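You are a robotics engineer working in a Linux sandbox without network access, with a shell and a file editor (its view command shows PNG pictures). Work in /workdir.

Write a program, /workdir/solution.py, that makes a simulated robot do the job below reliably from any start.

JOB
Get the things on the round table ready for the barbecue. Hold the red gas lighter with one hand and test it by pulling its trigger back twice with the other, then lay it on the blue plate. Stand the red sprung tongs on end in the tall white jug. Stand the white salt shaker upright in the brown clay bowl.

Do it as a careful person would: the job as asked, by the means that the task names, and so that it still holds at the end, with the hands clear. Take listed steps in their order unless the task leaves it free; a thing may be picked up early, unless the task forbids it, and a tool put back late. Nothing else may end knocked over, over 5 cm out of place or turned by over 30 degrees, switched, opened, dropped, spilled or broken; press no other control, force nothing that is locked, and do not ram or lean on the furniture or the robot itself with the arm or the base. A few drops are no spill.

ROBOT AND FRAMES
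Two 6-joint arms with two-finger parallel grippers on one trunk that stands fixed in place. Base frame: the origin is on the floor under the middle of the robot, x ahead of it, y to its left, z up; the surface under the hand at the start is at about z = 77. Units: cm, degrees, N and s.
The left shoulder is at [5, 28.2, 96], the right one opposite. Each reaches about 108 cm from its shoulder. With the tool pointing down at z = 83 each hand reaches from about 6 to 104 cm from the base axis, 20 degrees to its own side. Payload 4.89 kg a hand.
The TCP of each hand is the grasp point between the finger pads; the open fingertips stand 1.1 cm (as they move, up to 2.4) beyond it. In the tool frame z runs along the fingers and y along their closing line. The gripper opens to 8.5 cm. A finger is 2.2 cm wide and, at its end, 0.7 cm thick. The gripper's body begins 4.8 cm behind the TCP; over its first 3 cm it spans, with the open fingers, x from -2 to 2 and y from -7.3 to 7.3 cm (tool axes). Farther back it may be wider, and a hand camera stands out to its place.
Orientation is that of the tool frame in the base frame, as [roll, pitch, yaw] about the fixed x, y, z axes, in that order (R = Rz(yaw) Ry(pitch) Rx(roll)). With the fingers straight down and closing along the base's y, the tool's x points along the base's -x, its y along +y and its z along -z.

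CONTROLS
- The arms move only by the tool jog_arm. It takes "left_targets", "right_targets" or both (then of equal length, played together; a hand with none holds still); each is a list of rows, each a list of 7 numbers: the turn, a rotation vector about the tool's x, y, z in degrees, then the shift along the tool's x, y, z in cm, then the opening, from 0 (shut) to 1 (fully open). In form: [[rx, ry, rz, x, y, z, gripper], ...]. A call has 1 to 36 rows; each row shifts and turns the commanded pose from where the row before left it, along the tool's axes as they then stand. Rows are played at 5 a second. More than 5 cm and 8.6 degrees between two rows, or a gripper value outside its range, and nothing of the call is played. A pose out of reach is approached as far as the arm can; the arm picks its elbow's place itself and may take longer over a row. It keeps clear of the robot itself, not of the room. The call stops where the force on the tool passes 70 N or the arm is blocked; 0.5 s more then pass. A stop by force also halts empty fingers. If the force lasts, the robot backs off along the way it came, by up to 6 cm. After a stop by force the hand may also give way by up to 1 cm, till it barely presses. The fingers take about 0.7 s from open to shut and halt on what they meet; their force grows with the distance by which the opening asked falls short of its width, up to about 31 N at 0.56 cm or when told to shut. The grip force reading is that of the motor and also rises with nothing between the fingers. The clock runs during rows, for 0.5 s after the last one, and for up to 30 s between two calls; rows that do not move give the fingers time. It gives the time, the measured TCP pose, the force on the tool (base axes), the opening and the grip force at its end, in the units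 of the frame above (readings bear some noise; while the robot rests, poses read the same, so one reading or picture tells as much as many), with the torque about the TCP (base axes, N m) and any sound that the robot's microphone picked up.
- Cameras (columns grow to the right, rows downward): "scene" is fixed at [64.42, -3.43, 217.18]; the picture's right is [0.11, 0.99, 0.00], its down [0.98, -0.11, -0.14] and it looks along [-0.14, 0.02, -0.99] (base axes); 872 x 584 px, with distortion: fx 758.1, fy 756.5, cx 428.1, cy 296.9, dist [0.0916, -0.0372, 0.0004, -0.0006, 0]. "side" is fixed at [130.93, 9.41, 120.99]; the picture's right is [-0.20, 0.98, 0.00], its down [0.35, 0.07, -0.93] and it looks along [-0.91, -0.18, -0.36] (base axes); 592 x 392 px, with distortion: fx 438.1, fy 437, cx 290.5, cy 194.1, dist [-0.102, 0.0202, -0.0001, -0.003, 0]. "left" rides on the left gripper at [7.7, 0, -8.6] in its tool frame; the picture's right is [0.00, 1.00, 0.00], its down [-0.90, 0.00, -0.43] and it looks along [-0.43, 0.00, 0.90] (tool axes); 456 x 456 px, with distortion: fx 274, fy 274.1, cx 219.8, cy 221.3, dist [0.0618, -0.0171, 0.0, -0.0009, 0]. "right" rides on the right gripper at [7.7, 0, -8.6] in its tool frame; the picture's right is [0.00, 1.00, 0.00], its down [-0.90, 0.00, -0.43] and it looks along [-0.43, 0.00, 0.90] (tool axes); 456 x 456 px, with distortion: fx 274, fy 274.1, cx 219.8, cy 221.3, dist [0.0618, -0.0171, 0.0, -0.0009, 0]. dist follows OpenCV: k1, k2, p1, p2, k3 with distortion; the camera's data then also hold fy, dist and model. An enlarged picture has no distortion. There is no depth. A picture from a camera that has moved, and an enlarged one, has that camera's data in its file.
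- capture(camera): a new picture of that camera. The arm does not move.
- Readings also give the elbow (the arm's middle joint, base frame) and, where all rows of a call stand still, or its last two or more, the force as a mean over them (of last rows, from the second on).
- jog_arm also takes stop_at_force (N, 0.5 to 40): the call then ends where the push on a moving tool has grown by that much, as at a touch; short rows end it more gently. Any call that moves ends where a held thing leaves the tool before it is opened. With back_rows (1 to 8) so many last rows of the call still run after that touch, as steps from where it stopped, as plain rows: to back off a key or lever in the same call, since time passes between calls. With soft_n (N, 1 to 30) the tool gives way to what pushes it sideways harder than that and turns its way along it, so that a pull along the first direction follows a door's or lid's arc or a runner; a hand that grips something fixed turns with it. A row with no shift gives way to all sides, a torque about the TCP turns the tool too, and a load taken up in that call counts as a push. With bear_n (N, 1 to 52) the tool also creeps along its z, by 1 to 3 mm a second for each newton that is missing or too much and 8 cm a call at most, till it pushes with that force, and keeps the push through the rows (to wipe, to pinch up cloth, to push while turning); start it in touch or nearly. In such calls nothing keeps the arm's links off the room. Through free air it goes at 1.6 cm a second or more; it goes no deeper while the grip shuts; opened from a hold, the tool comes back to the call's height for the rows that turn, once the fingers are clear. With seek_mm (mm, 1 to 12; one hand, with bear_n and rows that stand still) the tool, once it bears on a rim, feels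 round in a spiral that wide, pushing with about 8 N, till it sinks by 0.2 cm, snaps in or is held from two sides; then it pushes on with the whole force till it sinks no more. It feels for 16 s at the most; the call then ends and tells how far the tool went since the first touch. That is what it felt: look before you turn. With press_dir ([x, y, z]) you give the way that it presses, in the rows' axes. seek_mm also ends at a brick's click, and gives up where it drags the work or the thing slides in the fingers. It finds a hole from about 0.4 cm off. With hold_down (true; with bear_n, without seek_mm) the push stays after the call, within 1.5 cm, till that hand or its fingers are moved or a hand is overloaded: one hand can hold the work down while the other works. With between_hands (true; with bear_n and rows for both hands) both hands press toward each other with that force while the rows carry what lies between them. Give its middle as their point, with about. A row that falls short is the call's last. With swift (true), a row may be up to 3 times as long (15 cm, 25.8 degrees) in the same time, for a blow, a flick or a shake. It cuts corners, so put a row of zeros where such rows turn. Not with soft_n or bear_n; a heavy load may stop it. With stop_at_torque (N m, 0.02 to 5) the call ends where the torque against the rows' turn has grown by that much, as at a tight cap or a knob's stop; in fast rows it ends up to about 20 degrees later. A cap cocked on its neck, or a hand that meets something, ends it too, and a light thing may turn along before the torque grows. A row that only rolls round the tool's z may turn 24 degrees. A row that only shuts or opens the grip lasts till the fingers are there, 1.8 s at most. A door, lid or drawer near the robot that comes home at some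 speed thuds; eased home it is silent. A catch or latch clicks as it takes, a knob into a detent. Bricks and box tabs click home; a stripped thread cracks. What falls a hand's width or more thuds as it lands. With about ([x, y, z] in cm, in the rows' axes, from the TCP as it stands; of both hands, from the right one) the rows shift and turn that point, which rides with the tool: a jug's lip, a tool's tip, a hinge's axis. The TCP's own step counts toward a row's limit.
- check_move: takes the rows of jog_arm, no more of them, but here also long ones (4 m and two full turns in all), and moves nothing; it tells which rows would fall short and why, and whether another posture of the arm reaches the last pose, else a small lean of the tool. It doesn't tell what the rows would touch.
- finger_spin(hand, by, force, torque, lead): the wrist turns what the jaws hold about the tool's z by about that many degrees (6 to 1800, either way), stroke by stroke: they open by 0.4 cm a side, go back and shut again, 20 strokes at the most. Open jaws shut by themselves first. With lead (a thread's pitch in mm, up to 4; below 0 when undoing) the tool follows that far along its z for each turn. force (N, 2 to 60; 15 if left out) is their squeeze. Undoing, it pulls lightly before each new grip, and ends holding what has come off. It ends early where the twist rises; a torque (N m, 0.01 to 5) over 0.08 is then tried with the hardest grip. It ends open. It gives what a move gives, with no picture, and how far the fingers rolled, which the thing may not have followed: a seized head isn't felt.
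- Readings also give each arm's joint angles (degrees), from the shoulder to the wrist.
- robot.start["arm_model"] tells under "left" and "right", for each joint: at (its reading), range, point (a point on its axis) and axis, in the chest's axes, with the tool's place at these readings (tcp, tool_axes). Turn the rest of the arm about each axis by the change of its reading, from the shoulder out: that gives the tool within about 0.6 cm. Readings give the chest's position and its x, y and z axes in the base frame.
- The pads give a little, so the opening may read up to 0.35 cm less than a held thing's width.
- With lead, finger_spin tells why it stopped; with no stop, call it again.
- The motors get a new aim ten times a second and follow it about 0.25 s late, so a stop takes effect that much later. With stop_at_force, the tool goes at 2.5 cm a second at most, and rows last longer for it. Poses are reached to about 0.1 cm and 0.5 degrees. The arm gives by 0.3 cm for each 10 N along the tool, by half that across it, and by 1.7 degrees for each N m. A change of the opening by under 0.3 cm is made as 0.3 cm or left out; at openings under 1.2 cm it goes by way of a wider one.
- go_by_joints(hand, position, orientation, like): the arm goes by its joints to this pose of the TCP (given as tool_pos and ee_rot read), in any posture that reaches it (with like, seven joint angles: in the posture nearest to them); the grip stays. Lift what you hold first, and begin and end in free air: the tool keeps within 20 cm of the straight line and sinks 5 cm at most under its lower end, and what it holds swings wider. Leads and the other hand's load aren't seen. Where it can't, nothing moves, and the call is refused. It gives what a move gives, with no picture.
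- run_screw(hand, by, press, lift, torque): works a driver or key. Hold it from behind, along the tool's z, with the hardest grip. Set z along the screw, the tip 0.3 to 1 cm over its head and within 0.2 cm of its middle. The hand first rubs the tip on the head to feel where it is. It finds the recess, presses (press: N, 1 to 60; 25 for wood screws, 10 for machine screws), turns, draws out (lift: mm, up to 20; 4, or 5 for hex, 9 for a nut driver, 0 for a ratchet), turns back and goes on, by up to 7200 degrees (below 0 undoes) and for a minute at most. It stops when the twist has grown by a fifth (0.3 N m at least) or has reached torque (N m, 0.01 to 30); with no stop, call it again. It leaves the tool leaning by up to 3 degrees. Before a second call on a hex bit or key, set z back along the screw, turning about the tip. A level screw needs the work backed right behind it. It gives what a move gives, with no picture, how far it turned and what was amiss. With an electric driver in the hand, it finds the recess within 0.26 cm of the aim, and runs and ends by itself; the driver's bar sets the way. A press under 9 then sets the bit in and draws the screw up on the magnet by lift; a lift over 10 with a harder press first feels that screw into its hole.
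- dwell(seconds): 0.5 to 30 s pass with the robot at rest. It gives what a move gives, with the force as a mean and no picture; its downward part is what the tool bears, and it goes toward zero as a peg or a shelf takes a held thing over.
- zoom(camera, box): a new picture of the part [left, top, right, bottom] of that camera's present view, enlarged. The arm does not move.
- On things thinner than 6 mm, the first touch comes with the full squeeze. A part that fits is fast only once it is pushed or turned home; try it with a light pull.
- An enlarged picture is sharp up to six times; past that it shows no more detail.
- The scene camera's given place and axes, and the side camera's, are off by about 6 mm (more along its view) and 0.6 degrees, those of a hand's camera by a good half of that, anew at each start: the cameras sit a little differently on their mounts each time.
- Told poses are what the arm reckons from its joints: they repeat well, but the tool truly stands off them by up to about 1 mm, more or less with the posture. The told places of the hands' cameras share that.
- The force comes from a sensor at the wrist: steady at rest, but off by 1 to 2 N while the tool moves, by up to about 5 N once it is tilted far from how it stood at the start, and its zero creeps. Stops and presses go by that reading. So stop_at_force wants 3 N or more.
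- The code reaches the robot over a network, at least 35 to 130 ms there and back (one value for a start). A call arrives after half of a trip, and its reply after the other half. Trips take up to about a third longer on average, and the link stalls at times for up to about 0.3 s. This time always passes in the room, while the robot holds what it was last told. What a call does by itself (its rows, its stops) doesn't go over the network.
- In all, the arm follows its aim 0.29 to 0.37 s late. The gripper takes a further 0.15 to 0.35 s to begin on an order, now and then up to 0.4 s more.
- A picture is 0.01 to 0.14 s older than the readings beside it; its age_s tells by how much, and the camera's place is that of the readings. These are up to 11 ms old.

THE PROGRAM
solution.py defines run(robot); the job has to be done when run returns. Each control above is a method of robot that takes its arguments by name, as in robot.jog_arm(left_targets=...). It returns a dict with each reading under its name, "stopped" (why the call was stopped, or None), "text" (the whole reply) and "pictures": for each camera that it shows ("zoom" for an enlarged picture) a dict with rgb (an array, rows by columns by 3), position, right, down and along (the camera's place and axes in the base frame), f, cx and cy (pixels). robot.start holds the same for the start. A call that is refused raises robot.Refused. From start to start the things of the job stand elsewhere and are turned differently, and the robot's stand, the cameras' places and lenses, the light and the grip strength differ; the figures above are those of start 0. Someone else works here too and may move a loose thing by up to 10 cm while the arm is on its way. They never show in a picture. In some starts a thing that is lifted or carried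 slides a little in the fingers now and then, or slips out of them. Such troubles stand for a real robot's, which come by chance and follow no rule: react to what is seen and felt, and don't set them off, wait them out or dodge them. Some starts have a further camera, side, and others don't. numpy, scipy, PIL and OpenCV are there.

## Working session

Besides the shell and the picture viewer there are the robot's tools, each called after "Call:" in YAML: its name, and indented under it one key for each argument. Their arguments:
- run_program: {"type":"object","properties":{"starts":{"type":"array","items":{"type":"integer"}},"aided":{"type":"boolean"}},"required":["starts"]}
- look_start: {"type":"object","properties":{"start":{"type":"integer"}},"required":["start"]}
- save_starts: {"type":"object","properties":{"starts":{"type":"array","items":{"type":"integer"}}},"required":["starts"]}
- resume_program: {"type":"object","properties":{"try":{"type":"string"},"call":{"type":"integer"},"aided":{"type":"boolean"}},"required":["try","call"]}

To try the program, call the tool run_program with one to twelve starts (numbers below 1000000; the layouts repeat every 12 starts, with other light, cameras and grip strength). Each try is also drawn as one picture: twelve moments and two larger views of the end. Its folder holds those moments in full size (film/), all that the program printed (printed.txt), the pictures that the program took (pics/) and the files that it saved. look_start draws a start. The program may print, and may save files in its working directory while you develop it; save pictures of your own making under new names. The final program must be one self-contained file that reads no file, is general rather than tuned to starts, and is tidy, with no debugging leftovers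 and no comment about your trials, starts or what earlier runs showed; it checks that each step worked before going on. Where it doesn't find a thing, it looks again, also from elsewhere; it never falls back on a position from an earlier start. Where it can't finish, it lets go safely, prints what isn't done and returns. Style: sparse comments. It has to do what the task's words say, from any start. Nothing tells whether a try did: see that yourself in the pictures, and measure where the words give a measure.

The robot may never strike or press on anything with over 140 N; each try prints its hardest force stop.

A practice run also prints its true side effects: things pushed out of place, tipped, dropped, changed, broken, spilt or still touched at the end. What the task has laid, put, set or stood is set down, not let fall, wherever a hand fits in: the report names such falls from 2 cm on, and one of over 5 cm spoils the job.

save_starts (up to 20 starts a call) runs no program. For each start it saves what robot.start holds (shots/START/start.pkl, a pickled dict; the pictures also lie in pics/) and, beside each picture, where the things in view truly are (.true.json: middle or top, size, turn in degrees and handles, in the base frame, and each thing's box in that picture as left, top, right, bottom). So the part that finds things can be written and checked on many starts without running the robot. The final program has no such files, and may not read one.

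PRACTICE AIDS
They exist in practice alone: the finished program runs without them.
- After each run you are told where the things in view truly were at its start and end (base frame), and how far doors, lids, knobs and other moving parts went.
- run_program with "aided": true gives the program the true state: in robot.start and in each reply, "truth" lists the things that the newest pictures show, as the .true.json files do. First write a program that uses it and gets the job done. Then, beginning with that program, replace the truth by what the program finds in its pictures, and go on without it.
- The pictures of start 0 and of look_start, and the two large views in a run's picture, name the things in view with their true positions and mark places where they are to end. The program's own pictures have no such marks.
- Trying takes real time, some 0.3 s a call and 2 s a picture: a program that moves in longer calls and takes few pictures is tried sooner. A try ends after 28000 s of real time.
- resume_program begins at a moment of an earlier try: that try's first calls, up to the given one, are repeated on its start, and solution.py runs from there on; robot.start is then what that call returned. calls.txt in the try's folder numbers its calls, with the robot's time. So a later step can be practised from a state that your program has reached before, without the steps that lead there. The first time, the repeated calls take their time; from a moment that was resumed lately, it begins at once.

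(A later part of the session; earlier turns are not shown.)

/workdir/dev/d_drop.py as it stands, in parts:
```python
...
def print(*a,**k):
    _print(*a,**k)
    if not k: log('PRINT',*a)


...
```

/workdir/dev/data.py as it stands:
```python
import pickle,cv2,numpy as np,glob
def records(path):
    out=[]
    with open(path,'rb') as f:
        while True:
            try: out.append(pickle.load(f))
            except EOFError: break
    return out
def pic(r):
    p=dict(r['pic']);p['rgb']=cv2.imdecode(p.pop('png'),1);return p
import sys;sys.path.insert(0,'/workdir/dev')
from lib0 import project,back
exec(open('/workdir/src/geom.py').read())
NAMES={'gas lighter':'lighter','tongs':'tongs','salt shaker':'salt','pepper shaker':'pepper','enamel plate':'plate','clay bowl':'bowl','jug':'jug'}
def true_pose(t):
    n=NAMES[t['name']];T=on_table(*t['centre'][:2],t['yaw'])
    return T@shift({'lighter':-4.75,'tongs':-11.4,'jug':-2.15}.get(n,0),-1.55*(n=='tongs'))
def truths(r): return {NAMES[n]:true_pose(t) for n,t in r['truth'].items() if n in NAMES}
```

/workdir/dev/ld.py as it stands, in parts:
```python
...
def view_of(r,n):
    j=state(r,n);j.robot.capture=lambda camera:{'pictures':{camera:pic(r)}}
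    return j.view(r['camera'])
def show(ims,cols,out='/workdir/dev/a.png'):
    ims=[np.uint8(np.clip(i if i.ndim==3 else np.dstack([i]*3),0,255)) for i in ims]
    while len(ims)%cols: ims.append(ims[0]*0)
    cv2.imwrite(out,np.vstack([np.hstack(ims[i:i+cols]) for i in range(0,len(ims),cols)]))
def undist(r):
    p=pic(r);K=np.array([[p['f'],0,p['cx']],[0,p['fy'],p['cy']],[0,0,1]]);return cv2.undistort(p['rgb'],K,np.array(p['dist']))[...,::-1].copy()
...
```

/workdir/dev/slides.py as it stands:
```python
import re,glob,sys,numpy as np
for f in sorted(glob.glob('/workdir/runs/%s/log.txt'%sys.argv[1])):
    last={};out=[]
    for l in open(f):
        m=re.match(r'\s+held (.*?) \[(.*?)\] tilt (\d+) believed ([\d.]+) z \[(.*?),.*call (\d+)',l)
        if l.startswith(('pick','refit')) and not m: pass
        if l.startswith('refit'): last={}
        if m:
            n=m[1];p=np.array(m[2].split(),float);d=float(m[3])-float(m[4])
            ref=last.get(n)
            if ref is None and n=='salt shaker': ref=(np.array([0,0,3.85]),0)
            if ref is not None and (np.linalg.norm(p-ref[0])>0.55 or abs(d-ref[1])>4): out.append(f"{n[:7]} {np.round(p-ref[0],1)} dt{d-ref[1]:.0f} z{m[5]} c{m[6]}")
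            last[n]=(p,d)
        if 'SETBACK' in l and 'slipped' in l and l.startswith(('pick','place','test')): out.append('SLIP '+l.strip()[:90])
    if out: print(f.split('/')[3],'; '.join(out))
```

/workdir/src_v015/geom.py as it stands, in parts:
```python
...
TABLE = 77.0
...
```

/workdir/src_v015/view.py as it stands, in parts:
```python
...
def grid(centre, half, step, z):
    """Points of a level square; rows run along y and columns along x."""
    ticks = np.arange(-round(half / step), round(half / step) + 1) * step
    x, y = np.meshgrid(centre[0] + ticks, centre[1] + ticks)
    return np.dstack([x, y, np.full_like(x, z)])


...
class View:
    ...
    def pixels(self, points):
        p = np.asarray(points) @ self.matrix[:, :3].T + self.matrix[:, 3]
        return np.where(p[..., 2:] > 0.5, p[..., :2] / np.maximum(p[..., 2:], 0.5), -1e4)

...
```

Call:
run_program:
  starts: [33,34,35,36,37,38,39,40,41,42,43]
  aided: true

```text
start 33: the program ran to its end; ended at 279 s after 140 calls; force stops 0; side effects: salt shaker tipped; salt shaker was dropped, not set down; gas lighter was let fall 4 cm into its place; salt shaker was let fall 8 cm into its place; picture: runs/018_start33/film.png
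truly, at the start (base frame, cm): gas lighter middle [41.8, -7.5, 78.1], turned 68.0 degrees; lighter trigger middle [40.8, -10.1, 79.6], slid to -0.0 (shut 0.0, open 0.4); enamel plate middle [60.4, -21.4, 78.1], turned 99.0 degrees; tongs middle [59.6, 13.3, 78.5], turned -65.0 degrees; salt shaker middle [103.4, 4.5, 80.8], turned 174.0 degrees; clay bowl middle [90.2, -0.1, 80.1], turned -66.0 degrees; jug middle [60.5, 37.4, 85.0], turned 81.0 degrees; tea sachet middle [90.7, 21.8, 80.1], turned 110.0 degrees; tea sachet middle [94.0, 23.0, 80.1], turned 110.0 degrees; sachet box middle [94.0, 23.0, 79.7], turned 20.0 degrees; tea sachet middle [97.3, 24.2, 80.1], turned 110.0 degrees
truly, at the end (base frame, cm): gas lighter middle [61.2, -20.8, 79.1], turned 67.0 degrees; lighter trigger middle [59.9, -23.2, 80.6], slid to -0.0 (shut 0.0, open 0.4); enamel plate middle [60.4, -21.4, 78.1], turned 99.0 degrees; tongs middle [56.7, 26.3, 78.5], turned -79.0 degrees; salt shaker middle [101.7, 11.8, 78.9], turned -167.0 degrees; clay bowl middle [90.2, -0.1, 80.1], turned -66.0 degrees; jug middle [60.5, 37.4, 85.0], turned 81.0 degrees
truly, parts that move: lighter trigger slides from 0 (shut) to 4 (open) mm: -0 at the start, -0 to -0 on the way, -0 at the end
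the salt slipped out of the left hand
the tongs slipped out of the right hand
the lighter slipped out of the right hand

start 34: the program ran to its end; ended at 283 s after 129 calls; force stops 0; side effects: salt shaker tipped; salt shaker was dropped, not set down; gas lighter was let fall 3 cm into its place; salt shaker was let fall 6 cm into its place; picture: runs/018_start34/film.png
truly, at the start (base frame, cm): gas lighter middle [44.7, 1.6, 78.1], turned -152.0 degrees; lighter trigger middle [47.1, 2.9, 79.6], slid to -0.0 (shut 0.0, open 0.4); enamel plate middle [51.1, -25.3, 78.1], turned -137.0 degrees; tongs middle [63.8, 16.3, 78.5], turned -166.0 degrees; salt shaker middle [110.8, -57.1, 80.8], turned -79.0 degrees; clay bowl middle [85.0, -27.3, 80.1], turned -53.0 degrees
truly, at the end (base frame, cm): gas lighter middle [46.0, -0.7, 78.3], turned -132.0 degrees; lighter trigger middle [48.9, 0.4, 78.3], slid to -0.0 (shut 0.0, open 0.4); enamel plate middle [51.1, -25.3, 78.1], turned -137.0 degrees; tongs middle [87.0, 12.1, 90.5], turned -75.0 degrees; jug top [94.9, 8.9, 77.4], turned 80.0 degrees; salt shaker middle [116.5, -55.7, 78.9], turned -77.0 degrees; clay bowl middle [85.0, -27.3, 80.1], turned -53.0 degrees
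truly, parts that move: lighter trigger slides from 0 (shut) to 4 (open) mm: -0 at the start, -0 to -0 on the way, -0 at the end
the salt slipped out of the right hand
the tongs slipped out of the left hand
the lighter slipped out of the left hand

start 35: the program ran to its end; ended at 289 s after 140 calls; force stops 0; side effects: salt shaker was dropped, not set down; gas lighter was let fall 5 cm into its place; salt shaker was let fall 11 cm into its place; picture: runs/018_start35/film.png
truly, at the start (base frame, cm): gas lighter middle [50.3, 1.8, 78.1], turned -53.0 degrees; lighter trigger middle [48.6, 4.0, 79.6], slid to -0.0 (shut 0.0, open 0.4); enamel plate middle [58.6, -26.7, 78.1], turned 11.0 degrees; tongs middle [39.9, 14.6, 78.5], turned -90.0 degrees; jug top [66.7, 32.2, 77.4], turned -62.0 degrees; salt shaker middle [99.3, -4.4, 80.8], turned 91.0 degrees; clay bowl middle [76.5, -1.1, 80.1], turned 37.0 degrees; jug middle [67.7, 30.3, 85.0], turned -62.0 degrees; tea sachet middle [85.7, 16.8, 80.1], turned 110.0 degrees; tea sachet middle [89.0, 18.0, 80.1], turned 110.0 degrees; sachet box middle [89.0, 18.0, 79.7], turned 20.0 degrees; tea sachet middle [92.3, 19.2, 80.1], turned 110.0 degrees
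truly, at the end (base frame, cm): gas lighter middle [51.8, 2.8, 78.1], turned -28.0 degrees; lighter trigger middle [49.3, 4.1, 79.6], slid to -0.0 (shut 0.0, open 0.4); enamel plate middle [58.6, -26.7, 78.1], turned 11.0 degrees; tongs middle [68.0, 32.5, 90.8], turned -6.0 degrees; jug top [67.0, 32.4, 77.4], turned -58.0 degrees; salt shaker middle [76.4, -0.8, 81.3], turned 97.0 degrees; clay bowl middle [76.5, -1.1, 80.1], turned 37.0 degrees; jug middle [68.2, 30.6, 85.0], turned -58.0 degrees
truly, parts that move: lighter trigger slides from 0 (shut) to 4 (open) mm: -0 at the start, -0 to -0 on the way, -0 at the end
the salt slipped out of the right hand
the tongs slipped out of the left hand
the lighter slipped out of the right hand

start 36: the program ran to its end; ended at 304 s after 154 calls; force stops 0; side effects: salt shaker was dropped, not set down; gas lighter was let fall 5 cm into its place; salt shaker was let fall 9 cm into its place; picture: runs/018_start36/film.png
truly, at the start (base frame, cm): gas lighter middle [34.1, -5.0, 78.1], turned 173.0 degrees; lighter trigger middle [36.8, -5.4, 79.6], slid to -0.0 (shut 0.0, open 0.4); enamel plate middle [52.6, -29.0, 78.1], turned -167.0 degrees; tongs middle [38.1, 11.2, 78.5], turned -146.0 degrees; jug top [53.3, 29.8, 77.4], turned 159.0 degrees; salt shaker middle [81.8, -14.0, 80.8], turned -100.0 degrees; clay bowl middle [62.8, 6.6, 80.1], turned 69.0 degrees; jug middle [51.3, 30.6, 85.0], turned 159.0 degrees; tea sachet middle [85.7, 21.8, 80.1], turned 110.0 degrees; tea sachet middle [89.0, 23.0, 80.1], turned 110.0 degrees; sachet box middle [89.0, 23.0, 79.7], turned 20.0 degrees; tea sachet middle [92.3, 24.2, 80.1], turned 110.0 degrees
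truly, at the end (base frame, cm): gas lighter middle [40.8, 1.2, 78.3], turned 161.0 degrees; lighter trigger middle [43.9, 1.7, 78.3], slid to -0.0 (shut 0.0, open 0.4); enamel plate middle [52.6, -29.0, 78.1], turned -167.0 degrees; tongs middle [32.8, 8.8, 78.5], turned 150.0 degrees; jug top [53.6, 30.2, 77.4], turned 157.0 degrees; salt shaker middle [81.7, -14.0, 80.8], turned -113.0 degrees; clay bowl middle [62.8, 6.6, 80.1], turned 69.0 degrees; jug middle [51.6, 31.1, 85.0], turned 157.0 degrees
truly, parts that move: lighter trigger slides from 0 (shut) to 4 (open) mm: -0 at the start, -0 to -0 on the way, -0 at the end
the salt slipped out of the right hand
the right hand can't reach the jug with this grasp
the lighter slipped out of the right hand

start 37: the program ran to its end; ended at 226 s after 132 calls; force stops 0; side effects: salt shaker was dropped, not set down; lighter was dropped, not set down; gas lighter was let fall 6 cm into its place; salt shaker was let fall 11 cm into its place; picture: runs/018_start37/film.png
truly, at the start (base frame, cm): gas lighter middle [44.0, 1.3, 78.1], turned -19.0 degrees; lighter trigger middle [41.4, 2.2, 79.6], slid to -0.0 (shut 0.0, open 0.4); enamel plate middle [49.4, -24.8, 78.1], turned -65.0 degrees; tongs middle [68.5, 10.2, 78.5], turned 167.0 degrees; salt shaker middle [96.1, -14.3, 80.8], turned 133.0 degrees; clay bowl middle [81.1, -6.6, 80.1], turned 80.0 degrees; jug middle [55.4, 45.0, 85.0], turned -100.0 degrees; tea sachet middle [85.7, 21.8, 80.1], turned 110.0 degrees; tea sachet middle [89.0, 23.0, 80.1], turned 110.0 degrees; sachet box middle [89.0, 23.0, 79.7], turned 20.0 degrees; tea sachet middle [92.3, 24.2, 80.1], turned 110.0 degrees
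truly, at the end (base frame, cm): gas lighter middle [44.0, 4.8, 78.1], turned 51.0 degrees; lighter trigger middle [42.3, 2.6, 79.6], slid to -0.0 (shut 0.0, open 0.4); enamel plate middle [49.4, -24.8, 78.1], turned -65.0 degrees; tongs middle [63.9, 18.4, 78.5], turned -179.0 degrees; salt shaker middle [81.1, -6.6, 81.3], turned 140.0 degrees; clay bowl middle [81.1, -6.6, 80.1], turned 80.0 degrees; jug middle [55.4, 45.0, 85.0], turned -100.0 degrees
truly, parts that move: lighter trigger slides from 0 (shut) to 4 (open) mm: -0 at the start, -0 to -0 on the way, -0 at the end
the salt slipped out of the right hand
lost sight of the tongs on the way there
the lighter slipped out of the right hand

start 38: the program ran to its end; ended at 258 s after 133 calls; force stops 0; side effects: salt shaker tipped; salt shaker was dropped, not set down; gas lighter was let fall 5 cm into its place; salt shaker was let fall 11 cm into its place; picture: runs/018_start38/film.png
truly, at the start (base frame, cm): gas lighter middle [44.8, -12.5, 78.1], turned 175.0 degrees; lighter trigger middle [47.5, -12.7, 79.6], slid to -0.0 (shut 0.0, open 0.4); enamel plate middle [58.2, -30.8, 78.1], turned -168.0 degrees; tongs middle [69.8, 6.8, 78.5], turned 3.0 degrees; salt shaker middle [96.9, 6.1, 80.8], turned -53.0 degrees; clay bowl middle [90.5, -13.3, 80.1], turned -157.0 degrees; jug middle [69.7, 25.7, 85.0], turned -151.0 degrees
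truly, at the end (base frame, cm): gas lighter middle [48.6, -7.6, 78.1], turned 142.0 degrees; lighter trigger middle [50.8, -9.3, 79.6], slid to -0.0 (shut 0.0, open 0.4); enamel plate middle [58.2, -30.8, 78.1], turned -168.0 degrees; tongs middle [78.4, 10.1, 78.5], turned 162.0 degrees; salt shaker middle [90.1, 3.6, 78.9], turned -71.0 degrees; clay bowl middle [90.5, -13.3, 80.1], turned -157.0 degrees
truly, parts that move: lighter trigger slides from 0 (shut) to 4 (open) mm: -0 at the start, -0 to -0 on the way, -0 at the end
the salt slipped out of the left hand
the tongs slipped out of the left hand
the lighter slipped out of the right hand

start 39: the program ran to its end; ended at 215 s after 117 calls; force stops 0; side effects: salt shaker tipped; salt shaker was dropped, not set down; salt shaker was let fall 10 cm into its place; picture: runs/018_start39/film.png
truly, at the start (base frame, cm): gas lighter middle [51.4, 4.8, 78.1], turned -147.0 degrees; lighter trigger middle [53.7, 6.3, 79.6], slid to -0.0 (shut 0.0, open 0.4); enamel plate middle [80.4, -12.1, 78.1], turned -17.0 degrees; tongs middle [41.7, 8.4, 78.5], turned -131.0 degrees; jug top [47.1, 49.1, 77.4], turned 49.0 degrees; salt shaker middle [101.7, 57.3, 80.8], turned 80.0 degrees; clay bowl middle [85.4, 30.5, 80.1], turned 116.0 degrees; jug middle [48.5, 50.7, 85.0], turned 49.0 degrees; tea sachet middle [69.9, 44.2, 80.1], turned 155.0 degrees; tea sachet middle [71.4, 47.4, 80.1], turned 155.0 degrees; tea sachet middle [72.9, 50.5, 80.1], turned 155.0 degrees; sachet box middle [71.4, 47.4, 79.7], turned 65.0 degrees; sugar jar middle [83.5, 58.0, 83.0], turned 45.0 degrees
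truly, at the end (base frame, cm): gas lighter middle [44.7, 4.6, 78.1], turned -147.0 degrees; lighter trigger middle [47.0, 6.1, 79.6], slid to -0.0 (shut 0.0, open 0.4); enamel plate middle [80.4, -12.1, 78.1], turned -17.0 degrees; tongs middle [51.9, 16.4, 78.5], turned -140.0 degrees; jug top [47.1, 49.1, 77.4], turned 49.0 degrees; salt shaker middle [94.8, 62.5, 78.9], turned 33.0 degrees; clay bowl middle [85.4, 30.5, 80.1], turned 116.0 degrees; jug middle [48.5, 50.7, 85.0], turned 49.0 degrees
truly, parts that move: lighter trigger slides from 0 (shut) to 4 (open) mm: -0 at the start, -0 to -0 on the way, -0 at the end
the salt slipped out of the left hand
the tongs slipped out of the left hand
lost sight of the lighter on the way there

start 40: the program ran to its end; ended at 261 s after 139 calls; force stops 0; side effects: salt shaker was dropped, not set down; gas lighter was let fall 5 cm into its place; salt shaker was let fall 11 cm into its place; picture: runs/018_start40/film.png
truly, at the start (base frame, cm): gas lighter middle [41.6, -5.0, 78.1], turned 25.0 degrees; lighter trigger middle [39.1, -6.2, 79.6], slid to -0.0 (shut 0.0, open 0.4); enamel plate middle [49.4, -24.7, 78.1], turned 56.0 degrees; tongs middle [68.4, -9.7, 78.5], turned -33.0 degrees; jug top [98.9, 2.1, 77.4], turned 47.0 degrees; salt shaker middle [99.1, -49.4, 80.8], turned -107.0 degrees; clay bowl middle [91.6, -28.1, 80.1], turned -110.0 degrees
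truly, at the end (base frame, cm): gas lighter middle [48.8, -22.1, 79.1], turned 71.0 degrees; lighter trigger middle [47.9, -24.8, 80.4], slid to -0.0 (shut 0.0, open 0.4); enamel plate middle [49.4, -24.7, 78.1], turned 56.0 degrees; tongs middle [81.6, 14.8, 78.5], turned -84.0 degrees; salt shaker middle [91.6, -27.8, 81.3], turned -89.0 degrees; clay bowl middle [91.6, -28.1, 80.1], turned -110.0 degrees
truly, parts that move: lighter trigger slides from 0 (shut) to 4 (open) mm: -0 at the start, -0 to -0 on the way, -0 at the end
the salt slipped out of the right hand
the tongs slipped out of the right hand
the lighter slipped out of the right hand

start 41: the program ran to its end; ended at 253 s after 134 calls; force stops 0; side effects: salt shaker tipped; salt shaker was dropped, not set down; salt shaker was let fall 13 cm into its place; picture: runs/018_start41/film.png
truly, at the start (base frame, cm): gas lighter middle [39.0, -0.3, 78.1], turned -159.0 degrees; lighter trigger middle [41.6, 0.7, 79.6], slid to -0.0 (shut 0.0, open 0.4); enamel plate middle [49.0, -23.0, 78.1], turned 0.0 degrees; tongs middle [55.0, 11.4, 78.5], turned -171.0 degrees; jug top [56.6, 27.5, 77.4], turned 126.0 degrees; salt shaker middle [73.1, 6.0, 80.8], turned 8.0 degrees; clay bowl middle [73.7, -9.4, 80.1], turned -128.0 degrees; jug middle [55.3, 29.2, 85.0], turned 126.0 degrees; tea sachet middle [90.7, 21.8, 80.1], turned 110.0 degrees
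truly, at the end (base frame, cm): gas lighter middle [39.5, -0.5, 78.1], turned -154.0 degrees; lighter trigger middle [42.0, 0.7, 79.6], slid to -0.0 (shut 0.0, open 0.4); enamel plate middle [49.0, -23.0, 78.1], turned 0.0 degrees; tongs middle [68.9, 13.0, 78.5], turned -166.0 degrees; jug top [56.6, 27.5, 77.4], turned 126.0 degrees; salt shaker middle [71.0, 7.8, 78.9], turned 29.0 degrees; clay bowl middle [73.7, -9.4, 80.1], turned -128.0 degrees; jug middle [55.3, 29.2, 85.0], turned 126.0 degrees
truly, parts that move: lighter trigger slides from 0 (shut) to 4 (open) mm: -0 at the start, -0 to -0 on the way, -0 at the end
the salt slipped out of the left hand
the tongs slipped out of the left hand
the lighter slipped out of the left hand

start 42: the program ran to its end; ended at 234 s after 130 calls; force stops 0; side effects: salt shaker tipped; salt shaker was dropped, not set down; gas lighter was let fall 4 cm into its place; picture: runs/018_start42/film.png
truly, at the start (base frame, cm): gas lighter middle [48.2, -2.3, 78.1], turned 4.0 degrees; lighter trigger middle [45.5, -2.5, 79.6], slid to -0.0 (shut 0.0, open 0.4); enamel plate middle [51.0, -22.0, 78.1], turned 0.0 degrees; tongs middle [42.5, 20.2, 78.5], turned 95.0 degrees; jug top [55.6, 8.0, 77.4], turned 81.0 degrees; salt shaker middle [106.7, 14.6, 80.8], turned 66.0 degrees; clay bowl middle [76.1, -6.0, 80.1], turned 176.0 degrees; jug middle [55.9, 10.1, 85.0], turned 81.0 degrees; tea sachet middle [85.7, 26.8, 80.1], turned 110.0 degrees; tea sachet middle [89.0, 28.0, 80.1], turned 110.0 degrees; sachet box middle [89.0, 28.0, 79.7], turned 20.0 degrees; tea sachet middle [92.3, 29.2, 80.1], turned 110.0 degrees; pepper shaker middle [101.0, 7.0, 80.8], turned 0.0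 degrees; sugar jar middle [105.0, 27.0, 83.0], turned 0.0 degrees
truly, at the end (base frame, cm): gas lighter middle [54.8, -19.3, 79.6], turned 81.0 degrees; lighter trigger middle [54.4, -21.8, 77.8], slid to -0.0 (shut 0.0, open 0.4); enamel plate middle [51.0, -22.0, 78.1], turned 0.0 degrees; tongs middle [39.1, 25.9, 78.5], turned 80.0 degrees; jug top [55.6, 8.0, 77.4], turned 81.0 degrees; salt shaker middle [76.4, 8.4, 78.9], turned -157.0 degrees; clay bowl middle [76.1, -6.0, 80.1], turned 176.0 degrees
truly, parts that move: lighter trigger slides from 0 (shut) to 4 (open) mm: -0 at the start, -0 to -0 on the way, -0 at the end
the salt slipped out of the left hand
lost sight of the tongs on the way there
the lighter slipped out of the right hand

start 43: the program ran to its end; ended at 252 s after 138 calls; force stops 0; side effects: salt shaker tipped; salt shaker was dropped, not set down; gas lighter was let fall 4 cm into its place; salt shaker was let fall 13 cm into its place; picture: runs/018_start43/film.png
truly, at the start (base frame, cm): gas lighter middle [44.0, -0.6, 78.1], turned -7.0 degrees; lighter trigger middle [41.3, -0.2, 79.6], slid to -0.0 (shut 0.0, open 0.4); enamel plate middle [48.4, -27.5, 78.1], turned -20.0 degrees; tongs middle [45.3, 11.7, 78.5], turned -180.0 degrees; salt shaker middle [103.6, -11.5, 80.8], turned -140.0 degrees; clay bowl middle [76.2, -14.4, 80.1], turned -24.0 degrees; jug middle [63.8, 22.7, 85.0], turned -19.0 degrees
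truly, at the end (base frame, cm): gas lighter middle [48.5, -27.2, 79.2], turned 51.0 degrees; lighter trigger middle [46.9, -29.3, 80.7], slid to -0.0 (shut 0.0, open 0.4); enamel plate middle [48.4, -27.5, 78.1], turned -21.0 degrees; tongs middle [48.9, 12.1, 78.5], turned -177.0 degrees; salt shaker middle [94.5, -12.5, 78.9], turned -86.0 degrees; clay bowl middle [76.2, -14.4, 80.1], turned -23.0 degrees; jug middle [63.8, 22.7, 85.0], turned -19.0 degrees
truly, parts that move: lighter trigger slides from 0 (shut) to 4 (open) mm: -0 at the start, -0 to -0 on the way, -0 at the end
the salt slipped out of the right hand
the tongs slipped out of the left hand
the lighter slipped out of the right hand
```

```bash
cd /workdir && for r in runs/017_start32 runs/018_start*; do echo "== $r"; grep -E "^DROP|^LANDED|SETBACK" $r/log.txt | sed 's/np.float64//g; s/array//g' | grep -v "slipped" | sed "s/{'name.*//" | cut -c1-130 | awk '/^DROP/{printf "%s -> ", $0; next}{print}' | sed 's/LANDED [a-z]* //; s/DROP //'; done; echo; grep -v "^spot" runs/018_start36/log.txt | sed 's/np.float64//g; s/array//g' | sed -n "/plan \[.tongs/,/LANDED tongs/p" | cut -c1-170 | head -50
```

```text
== runs/017_start32
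salt tcp [86. -5. 95.] -> [98.8, -3.0, 78.9] yaw -74.0 tilt 90 [76.4, 81.4] 
pick ['tongs'] SETBACK lost sight of the tongs on the way there call 75
[45.0, 22.3, 78.5] yaw -51.0 tilt 0 [77.0, 80.0] 
lighter tcp [ 49. -29.  86.] -> [41.4, -11.8, 79.2] yaw 70.0 tilt 173 [77.0, 81.5] 
== runs/018_start33
salt tcp [101.  -0.  93.] -> [101.7, 11.8, 78.9] yaw -167.0 tilt 90 [76.7, 81.1] 
tongs tcp [ 55.  15. 106.] -> [56.7, 26.3, 78.5] yaw -79.0 tilt 0 [77.0, 80.0] 
lighter tcp [ 59. -26.  85.] -> [61.2, -20.8, 79.1] yaw 67.0 tilt 7 [77.8, 80.4] 
== runs/018_start34
salt tcp [110. -57.  89.] -> [116.5, -55.7, 78.9] yaw -77.0 tilt 90 [77.0, 80.8] 
tongs tcp [ 87.  12. 117.] -> [87.0, 12.1, 90.5] yaw -88.0 tilt 90 [77.0, 103.9] 
[46.0, -0.7, 78.3] yaw -132.0 tilt 90 [77.0, 79.6] 
== runs/018_start35
salt tcp [76. -1. 94.] -> [76.4, -0.8, 81.3] yaw 97.0 tilt 0 [77.5, 85.2] 
tongs tcp [ 67.  33. 117.] -> [68.0, 32.5, 90.8] yaw -6.0 tilt 90 [77.4, 104.3] 
lighter tcp [49.  7. 85.] -> [51.8, 2.8, 78.1] yaw -28.0 tilt 0 [77.0, 79.2] 
== runs/018_start36
salt tcp [77. -9. 95.] -> [81.7, -14.0, 80.8] yaw -113.0 tilt 0 [77.0, 84.7] 
tongs tcp [ 53.  30. 117.] -> place ['right'] SETBACK the right hand can't reach the jug with this grasp call 93
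[32.8, 8.8, 78.5] yaw 150.0 tilt 0 [77.0, 80.0] 
lighter tcp [40. -8. 86.] -> [40.8, 1.2, 78.3] yaw 161.0 tilt 90 [77.0, 79.6] 
== runs/018_start37
salt tcp [81. -7. 94.] -> [81.1, -6.6, 81.3] yaw 140.0 tilt 0 [77.5, 85.2] 
pick ['tongs'] SETBACK lost sight of the tongs on the way there call 79
[63.9, 18.4, 78.5] yaw -179.0 tilt 0 [77.0, 80.0] 
lighter tcp [41.  1. 86.] -> [44.0, 4.8, 78.1] yaw 51.0 tilt 0 [77.0, 79.2] 
== runs/018_start38
salt tcp [95. -0. 95.] -> [90.1, 3.7, 78.9] yaw -71.0 tilt 90 [76.4, 81.4] 
tongs tcp [ 71.  22. 117.] -> [78.4, 10.1, 78.5] yaw 162.0 tilt 0 [77.0, 80.0] 
lighter tcp [ 50. -12.  85.] -> [48.6, -7.6, 78.1] yaw 142.0 tilt 0 [77.0, 79.2] 
== runs/018_start39
[94.8, 62.5, 78.9] yaw 33.0 tilt 90 [76.3, 81.6] 
tongs tcp [ 43.  13. 103.] -> [51.9, 16.4, 78.5] yaw -140.0 tilt 0 [77.0, 80.0] 
pick ['lighter'] SETBACK lost sight of the lighter on the way there call 98
[44.7, 4.6, 78.1] yaw -147.0 tilt 0 [77.0, 79.2] 
== runs/018_start40
salt tcp [ 91. -28.  95.] -> [91.6, -27.8, 81.3] yaw -89.0 tilt 0 [77.5, 85.2] 
tongs tcp [ 80.  -4. 116.] -> [81.6, 14.8, 78.5] yaw -84.0 tilt 0 [77.0, 80.0] 
lighter tcp [ 48. -29.  86.] -> [48.8, -22.1, 79.1] yaw 71.0 tilt 4 [77.4, 80.8] 
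== runs/018_start41
salt tcp [74. -3. 95.] -> [71.0, 7.8, 78.9] yaw 29.0 tilt 90 [76.4, 81.4] 
tongs tcp [59. 14. 99.] -> [68.9, 13.0, 78.5] yaw -166.0 tilt 0 [77.0, 80.0] 
lighter tcp [43.  1. 85.] -> [39.5, -0.5, 78.1] yaw -154.0 tilt 0 [77.0, 79.2] 
== runs/018_start42
salt tcp [104.  15.  99.] -> [76.4, 8.4, 78.9] yaw -157.0 tilt 90 [76.3, 81.6] 
pick ['tongs'] SETBACK lost sight of the tongs on the way there call 77
[39.1, 25.9, 78.5] yaw 80.0 tilt 0 [77.0, 80.0] 
lighter tcp [ 50. -26.  85.] -> [54.8, -19.3, 79.6] yaw 81.0 tilt 173 [77.4, 81.9] 
== runs/018_start43
salt tcp [ 76. -15.  95.] -> [94.5, -12.5, 78.9] yaw -86.0 tilt 90 [76.3, 81.6] 
tongs tcp [50. 13. 92.] -> [48.9, 12.1, 78.5] yaw -177.0 tilt 0 [77.0, 80.0] 
lighter tcp [ 46. -31.  85.] -> [48.5, -27.2, 79.2] yaw 51.0 tilt 2 [77.7, 80.6] 

plan ['tongs'] ('right', 25, 'ahead') call 68 t 139.0 cpu 0.6
plan ['tongs'] ('right', 25, 'ahead') call 71 t 145.3 cpu 0.6
still_there ['right', 'tongs'] (True, 'tongs 0.2 0.3 0') call 74 t 150.0 cpu 0.1
still_there ['right', 'tongs'] (True, 'tongs 0.1 0.2 0') call 76 t 151.3 cpu 0.1
   ** MOVED tongs [38.1, 11.2, 78.5] -146.0 -> [37.3, 12.4, 78.5] -153.0 0 call 79 jog_arm
   held tongs [11.27 -0.17  1.54] tilt 0 believed 0.0 z [111.8, 114.9] open 1.33 30.6 t 163.6 call 80
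pick ['tongs']  call 80 t 163.6 cpu 2.5
   seat [0.4  0.93] [ 50.  45.  85. 187.  99.   5.]
   held tongs [18.33  0.88  1.52] tilt 106 believed 82.0 z [92.4, 119.1] open 8.53 0.0 t 167.7 call 81
   ** MOVED jug [51.3, 30.6, 85.0] 159.0 -> [51.7, 31.1, 85.4] 159.0 4 call 81 jog_arm
DROP tongs tcp [ 53.  30. 117.]
   ** MOVED tongs [53.6, 29.0, 105.8] 38.0 -> [53.8, 28.6, 105.7] 40.0 106 call 82 jog_arm
   held tongs [18.5   1.47  1.52] tilt 106 believed 82.0 z [92.3, 119.1] open 1.29 27.8 t 170.4 call 83
   held tongs [18.49  1.48  1.52] tilt 106 believed 82.0 z [92.3, 119.1] open 1.22 28.2 t 175.0 call 84
vessel_stays ['jug'] (True, 'jug 0.3 0.7 8') call 85 t 175.0 cpu 0.0
   fit_held ('shut tongs', 0.88, ([ 9.3, 23.5]))
refit ['right', 'shut tongs'] (True, 48, ([-0.71, -0.05, -1.93])) call 85 t 175.0 cpu 1.1
lined_up ['right'] False call 85 t 175.0 cpu 1.3
   seat [2.06 2.25] [ 47.  46.  56. 136.  83. -11.]
   held tongs [10.64  1.38  1.44] tilt 106 believed 105.0 z [92.3, 119.1] open 1.22 28.6 t 180.9 call 86
   held tongs [10.66  1.44  1.4 ] tilt 83 believed 82.0 z [99.7, 126.9] open 1.29 28.1 t 183.4 call 87
   ** MOVED jug [51.8, 31.3, 85.4] 156.0 -> [51.6, 31.1, 85.0] 156.0 0 call 87 jog_arm
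   held tongs [10.69  1.46  1.42] tilt 83 believed 82.0 z [99.8, 126.9] open 1.29 28.2 t 185.2 call 88
vessel_stays ['jug'] (True, 'jug 0.2 0.4 8') call 89 t 185.2 cpu 0.0
   fit_held ('shut tongs', 0.68, ([0.1, 2. ]))
refit ['right', 'shut tongs'] (True, 50, ([-0.65, -0.05, -2.02])) call 89 t 185.2 cpu 0.5
lined_up ['right'] True call 89 t 185.2 cpu 0.6
   held tongs [10.62  1.43  1.72] tilt 82 believed 83.0 z [99.8, 126.9] open 1.29 28.2 t 186.9 call 90
   held tongs [10.57  1.44  1.72] tilt 81 believed 82.0 z [92.6, 119.6] open 1.29 28.1 t 190.9 call 91
   stopped: stopped in row 17 (right hand): the force on the tool changed by as mu call 91
   held tongs [10.55  1.43  1.69] tilt 80 believed 81.0 z [92.5, 119.6] open 1.29 28.5 t 192.2 call 92
   stopped: stopped in row 4 (right hand): the force on the tool changed by as muc call 92
lower ['right'] ((14.51), [1.9, -0.6, 3.6]) call 92 t 192.2 cpu 0.0
   held tongs [10.55  1.39  1.71] tilt 82 believed 83.0 z [99.8, 126.9] open 1.29 27.7 t 194.1 call 93
   seat [-inf -inf] None
place ['right'] SETBACK the right hand can't reach the jug with this grasp call 93
PRINT the right hand can't reach the jug with this grasp
   held tongs [10.6   1.38  1.73] tilt 82 believed 83.0 z [99.9, 127.0] open 1.29 28.6 t 195.9 call 94
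   held tongs [10.59  1.38  1.73] tilt 82 believed 83.0 z [99.9, 127.0] open 1.29 28.1 t 196.9 call 95
   seat [1.59 2.5 ] [ 24.  38.  96. 104.  55.  44.]
   held tongs [10.6   1.43  1.63] tilt 6 believed 6.0 z [101.7, 107.4] open 1.29 28.4 t 201.3 call 96
   held tongs [10.58  1.33  1.41] tilt 6 believed 5.0 z [83.6, 89.5] open 1.29 27.3 t 209.2 call 97
   held tongs [10.57  1.36  1.35] tilt 6 believed 5.0 z [81.2, 87.1] open 1.29 28.3 t 210.9 call 98
   held tongs [10.58  1.4   1.26] tilt 7 believed 5.0 z [78.5, 84.7] open 1.29 28.4 t 215.4 call 99
   stopped: stopped in row 19 (right hand): the force on the tool changed by as mu call 99
   held tongs [10.58  1.4   1.26] tilt 7 believed 5.0 z [78.5, 84.7] open 1.29 28.1 t 216.7 call 100
   stopped: stopped in row 3 (right hand): the force on the tool changed by as muc call 100
lower ['right'] ((-0.38), [-1.7, 1.4, 2.9]) call 100 t 216.7 cpu 0.1
   ** MOVED tongs [32.6, 9.1, 81.6] 150.0 -> [32.8, 8.8, 78.5] 150.0 0 call 101 jog_arm
release ['right']  call 104 t 223.0 cpu 0.0
```

```bash
cd /workdir && cat > dev/ly.py <<'E'
exec(open('/workdir/dev/ld.py').read())
import glob
RUNS={32:'017_start32',**{n:f'018_start{n}' for n in range(33,44)}}
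def lying(n):
    return [r for r in records(f'/workdir/runs/{RUNS[n]}/data.pkl') if r['truth'].get('salt shaker',{}).get('tilt',0)>80 and not r['loads']]
E
cat > /tmp/t.py <<'E'
exec(open('/workdir/dev/ly.py').read())
ims=[]
for n in (32,33,34,38,39,41,42,43):
    R=lying(n);t=R[0]['truth']['salt shaker'];c=np.array(t['centre']);row=[]
    print(n,len(R),t)
    for r in R[:12]:
        v=view_of(r,n);uv=v.pixels(c)
        if 10<uv[0]<v.shape[1]-10 and 10<uv[1]<v.shape[0]-10 and len(row)<8:
            pts=grid(c,8,0.14,TABLE+1.9);im=undist(r);row.append(cv2.remap(im,np.float32(v.pixels(pts)),None,cv2.INTER_LINEAR))
    while len(row)<8: row.append(row[0]*0)
    ims+=row
show(ims,8)
E
python3 /tmp/t.py | cut -c1-250
```

```text
32 30 {'name': 'salt shaker', 'centre': [98.8, -3.0, 78.9], 'size': [3.8, 3.7, 7.7], 'yaw': -74.0, 'tilt': 90, 'foot_top_z': [76.4, 81.4]}
33 30 {'name': 'salt shaker', 'centre': [101.7, 11.8, 78.9], 'size': [3.8, 3.7, 7.7], 'yaw': -167.0, 'tilt': 90, 'foot_top_z': [76.7, 81.1]}
34 30 {'name': 'salt shaker', 'centre': [116.5, -55.7, 78.9], 'size': [3.8, 3.7, 7.7], 'yaw': -77.0, 'tilt': 90, 'foot_top_z': [77.0, 80.8]}
38 30 {'name': 'salt shaker', 'centre': [90.1, 3.7, 78.9], 'size': [3.8, 3.7, 7.7], 'yaw': -71.0, 'tilt': 90, 'foot_top_z': [76.4, 81.4]}
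39 28 {'name': 'salt shaker', 'centre': [94.8, 62.5, 78.9], 'size': [3.8, 3.7, 7.7], 'yaw': 33.0, 'tilt': 90, 'foot_top_z': [76.3, 81.6]}
41 30 {'name': 'salt shaker', 'centre': [71.0, 7.8, 78.9], 'size': [3.8, 3.7, 7.7], 'yaw': 29.0, 'tilt': 90, 'foot_top_z': [76.4, 81.4]}
42 30 {'name': 'salt shaker', 'centre': [76.4, 8.4, 78.9], 'size': [3.8, 3.7, 7.7], 'yaw': -157.0, 'tilt': 90, 'foot_top_z': [76.3, 81.6]}
43 30 {'name': 'salt shaker', 'centre': [94.5, -12.5, 78.9], 'size': [3.8, 3.7, 7.7], 'yaw': -86.0, 'tilt': 90, 'foot_top_z': [76.3, 81.6]}
```

View /workdir/dev/a.png

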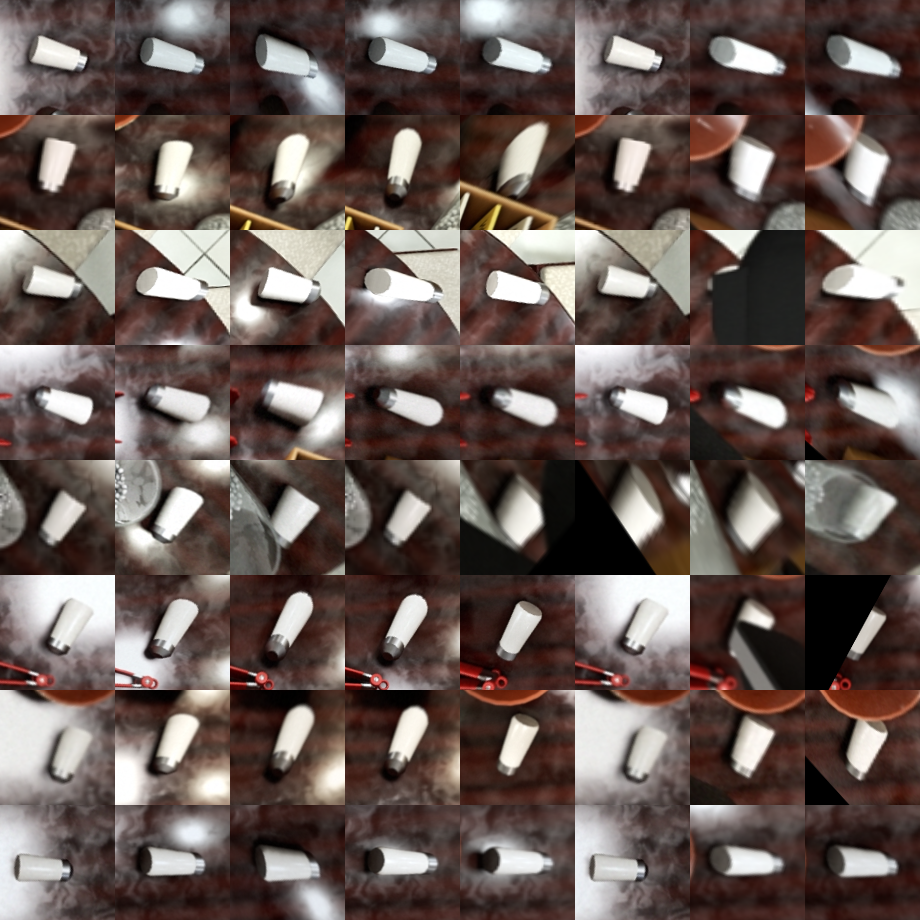

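```bash
cd /workdir && cat >> dev/ly.py <<'E'
def fallen(n):
    R=records(f'/workdir/runs/{RUNS[n]}/data.pkl');k=max(i for i,r in enumerate(R) if r['camera']=='scene');return R[k:]
E
cat > /tmp/t.py <<'E'
exec(open('/workdir/dev/ly.py').read())
ims=[]
for n in (32,34,36,42,33,35):
    R=fallen(n);t=R[-1]['truth']['gas lighter'];c=np.array(t['centre']);row=[]
    for r in R[1:5]:
        v=view_of(r,n);uv=v.pixels(c).astype(int);im=undist(r);im=cv2.copyMakeBorder(im,200,200,200,200,0)
        row.append(im[uv[1]+200-85:uv[1]+200+85,uv[0]+200-110:uv[0]+200+110])
    while len(row)<4: row.append(row[0]*0)
    ims+=row
show(ims,4)
E
python3 /tmp/t.py | cut -c1-250
```

```text
(no output)
```

View /workdir/dev/a.png

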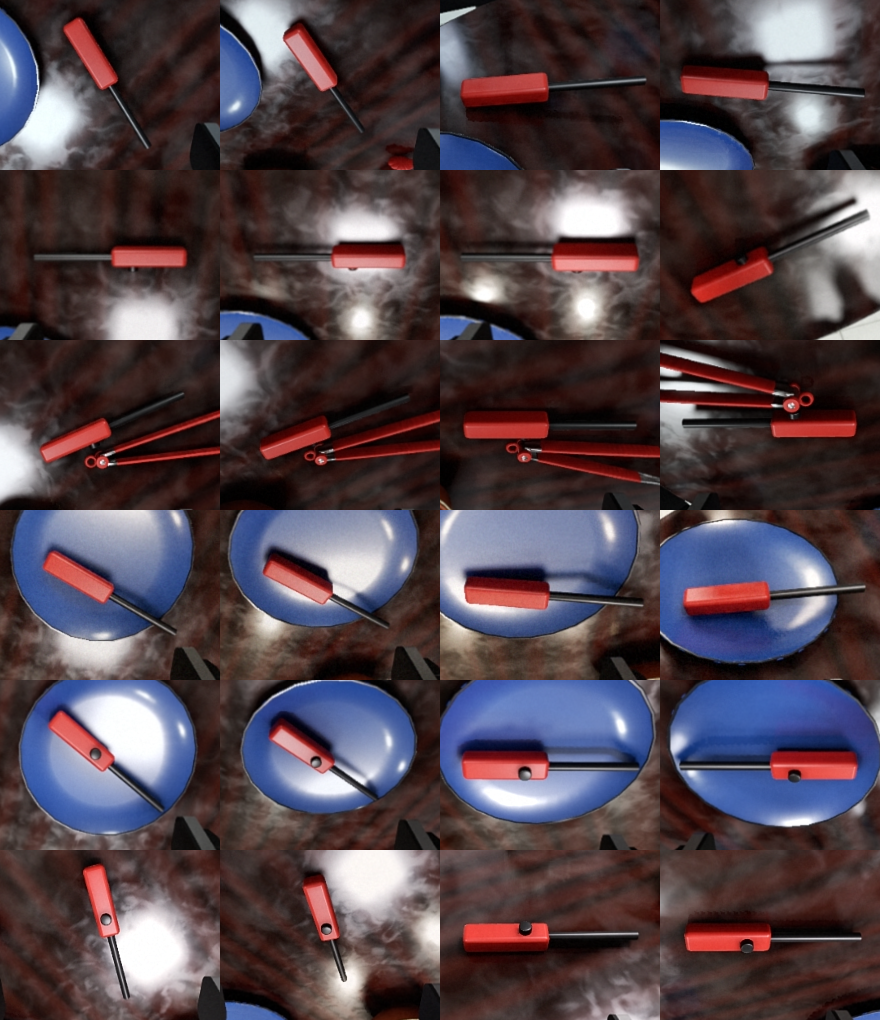

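```bash
cd /workdir && grep -v "^spot" runs/018_start39/log.txt | sed 's/np.float64//g; s/array//g' | sed -n "/plan \[.salt/,/LANDED salt/p" | cut -c1-170 | head -20; echo; grep -v "^spot" runs/018_start34/log.txt | sed 's/np.float64//g; s/array//g' | sed -n "/plan \[.lighter/,/LANDED lighter/p" | cut -c1-170 | head -20; python3 dev/slides.py '01[78]_*' | sed 's/; SLIP[^;]*//g' | cut -c1-220
```

```text
plan ['salt'] ('left', 15, 'behind') call 20 t 55.7 cpu 0.9
plan ['salt'] ('left', 15, 'behind') call 22 t 59.1 cpu 1.0
still_there ['left', 'salt'] (True, 'salt -0.0 -0.0') call 25 t 64.3 cpu 0.1
still_there ['left', 'salt'] (True, 'salt 0.1 -0.1') call 27 t 65.6 cpu 0.1
   held salt shaker [-0.16 -0.09  3.9 ] tilt 0 believed 0.0 z [83.1, 90.8] open 3.72 27.9 t 73.5 call 31
pick ['salt']  call 31 t 73.5 cpu 3.0
   seat [1.34 1.47] [ -0.  46.  77. 137.  93.  10.]
   held salt shaker [ -2.36   9.31 -14.22] tilt 90 believed 0.0 z [76.3, 81.6] open 0.0 22.7 t 75.4 call 32
   stopped: stopped in row 5 (left hand): the held thing left the tool; the comman call 32
place ['left'] SETBACK the salt slipped out of the left hand call 32
PRINT the salt slipped out of the left hand
regroup []  call 35 t 82.2 cpu 0.1
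LANDED salt [94.8, 62.5, 78.9] yaw 33.0 tilt 90 [76.3, 81.6] 

plan ['lighter'] ('left', 30, 'behind') call 98 t 229.5 cpu 0.4
plan ['lighter'] ('left', 30, 'behind') call 101 t 235.8 cpu 0.5
still_there ['left', 'lighter'] (True, 'lighter 0.3 0.0 -1') call 104 t 242.1 cpu 0.1
still_there ['left', 'lighter'] (True, 'lighter 0.3 0.0 -1') call 106 t 243.4 cpu 0.1
   held gas lighter [ 4.28  2.71 -2.68] tilt 90 believed 0.0 z [77.0, 79.6] open 0.0 13.8 t 251.0 call 110
   stopped: stopped in row 3 (left hand): the held thing left the tool; the comman call 110
pick ['lighter'] SETBACK the lighter slipped out of the left hand call 110
PRINT the lighter slipped out of the left hand
   stopped: stopped in row 1 (left hand): the held thing left the tool; the comman call 111
regroup []  call 114 t 260.6 cpu 0.0
LANDED lighter [46.0, -0.7, 78.3] yaw -132.0 tilt 90 [77.0, 79.6] {'name': 'lighter trigger', 'centre': [48.9, 0.4, 78.3], 'moves': 'slides', 'axis': [-0.74, 0.67, 0.0], 
017_start32 salt sh [ 12.5   0.4 -14.2] dt90 z76.4 c34; gas lig [ 7.2 14.2 -4.5] dt173 z77.0 c107
018_start33 salt sh [ -1.2  12.3 -11.9] dt87 z76.7 c34; gas lig [ 0.8 -0.2 -4.5] dt7 z77.8 c118
018_start34 salt sh [ 5.9  1.2 -7.9] dt90 z77.0 c32; tongs [ 18.8  -1.1 -11.2] dt35 z77.0 c79; tongs [-0.3  0.5 -0.5] dt-4 z77.0 c81
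018_start35 salt sh [ -0.1  -0.  -11. ] dt0 z77.5 c37; gas lig [-1.  -3.6 -5. ] dt0 z77.0 c119
018_start36 salt sh [  4.2  -5.4 -12. ] dt0 z77.0 c33; tongs [ 7.1  1.  -0. ] dt24 z92.4 c81; tongs [0.2 0.6 0. ] dt0 z92.3 c83; gas lig [ 1.6 -6.3 -5.4] dt90 z77.0 c133
018_start37 salt sh [  0.1  -0.1 -11.1] dt0 z77.5 c37; gas lig [-0.  -0.8 -6.5] dt0 z77.0 c110
018_start38 salt sh [ -4.6   4.1 -13.9] dt90 z76.4 c34; tongs [ 29.7  -8.6 -19. ] dt-64 z77.0 c80; gas lig [-0.1 -1.2 -5.6] dt0 z77.0 c112
018_start39 salt sh [ -2.2   9.4 -18.1] dt90 z76.3 c32
018_start40 salt sh [  0.   0. -11.] dt0 z77.5 c37; tongs [ -0.4 -16.2 -35.9] dt-40 z77.0 c85; tongs [ 0.3 -0.4 -0.8] dt-4 z77.0 c87; gas lig [ 2.1  1.3 -4.6] dt3 z77.4 c118
018_start41 salt sh [ -4.1  10.8 -14.1] dt90 z76.4 c34; gas lig [-1.  -1.1 -5. ] dt0 z77.0 c113
018_start42 salt sh [-14.1  -0.7 -18.1] dt90 z76.3 c35; salt sh [-14.3  -5.9  -0.1] dt0 z76.3 c37; gas lig [ 3.7 -2.4 -3.8] dt173 z77.4 c109
018_start43 salt sh [ 18.4   1.9 -13.9] dt90 z76.3 c34; gas lig [ 0.5  0.2 -4.5] dt2 z77.7 c116
```

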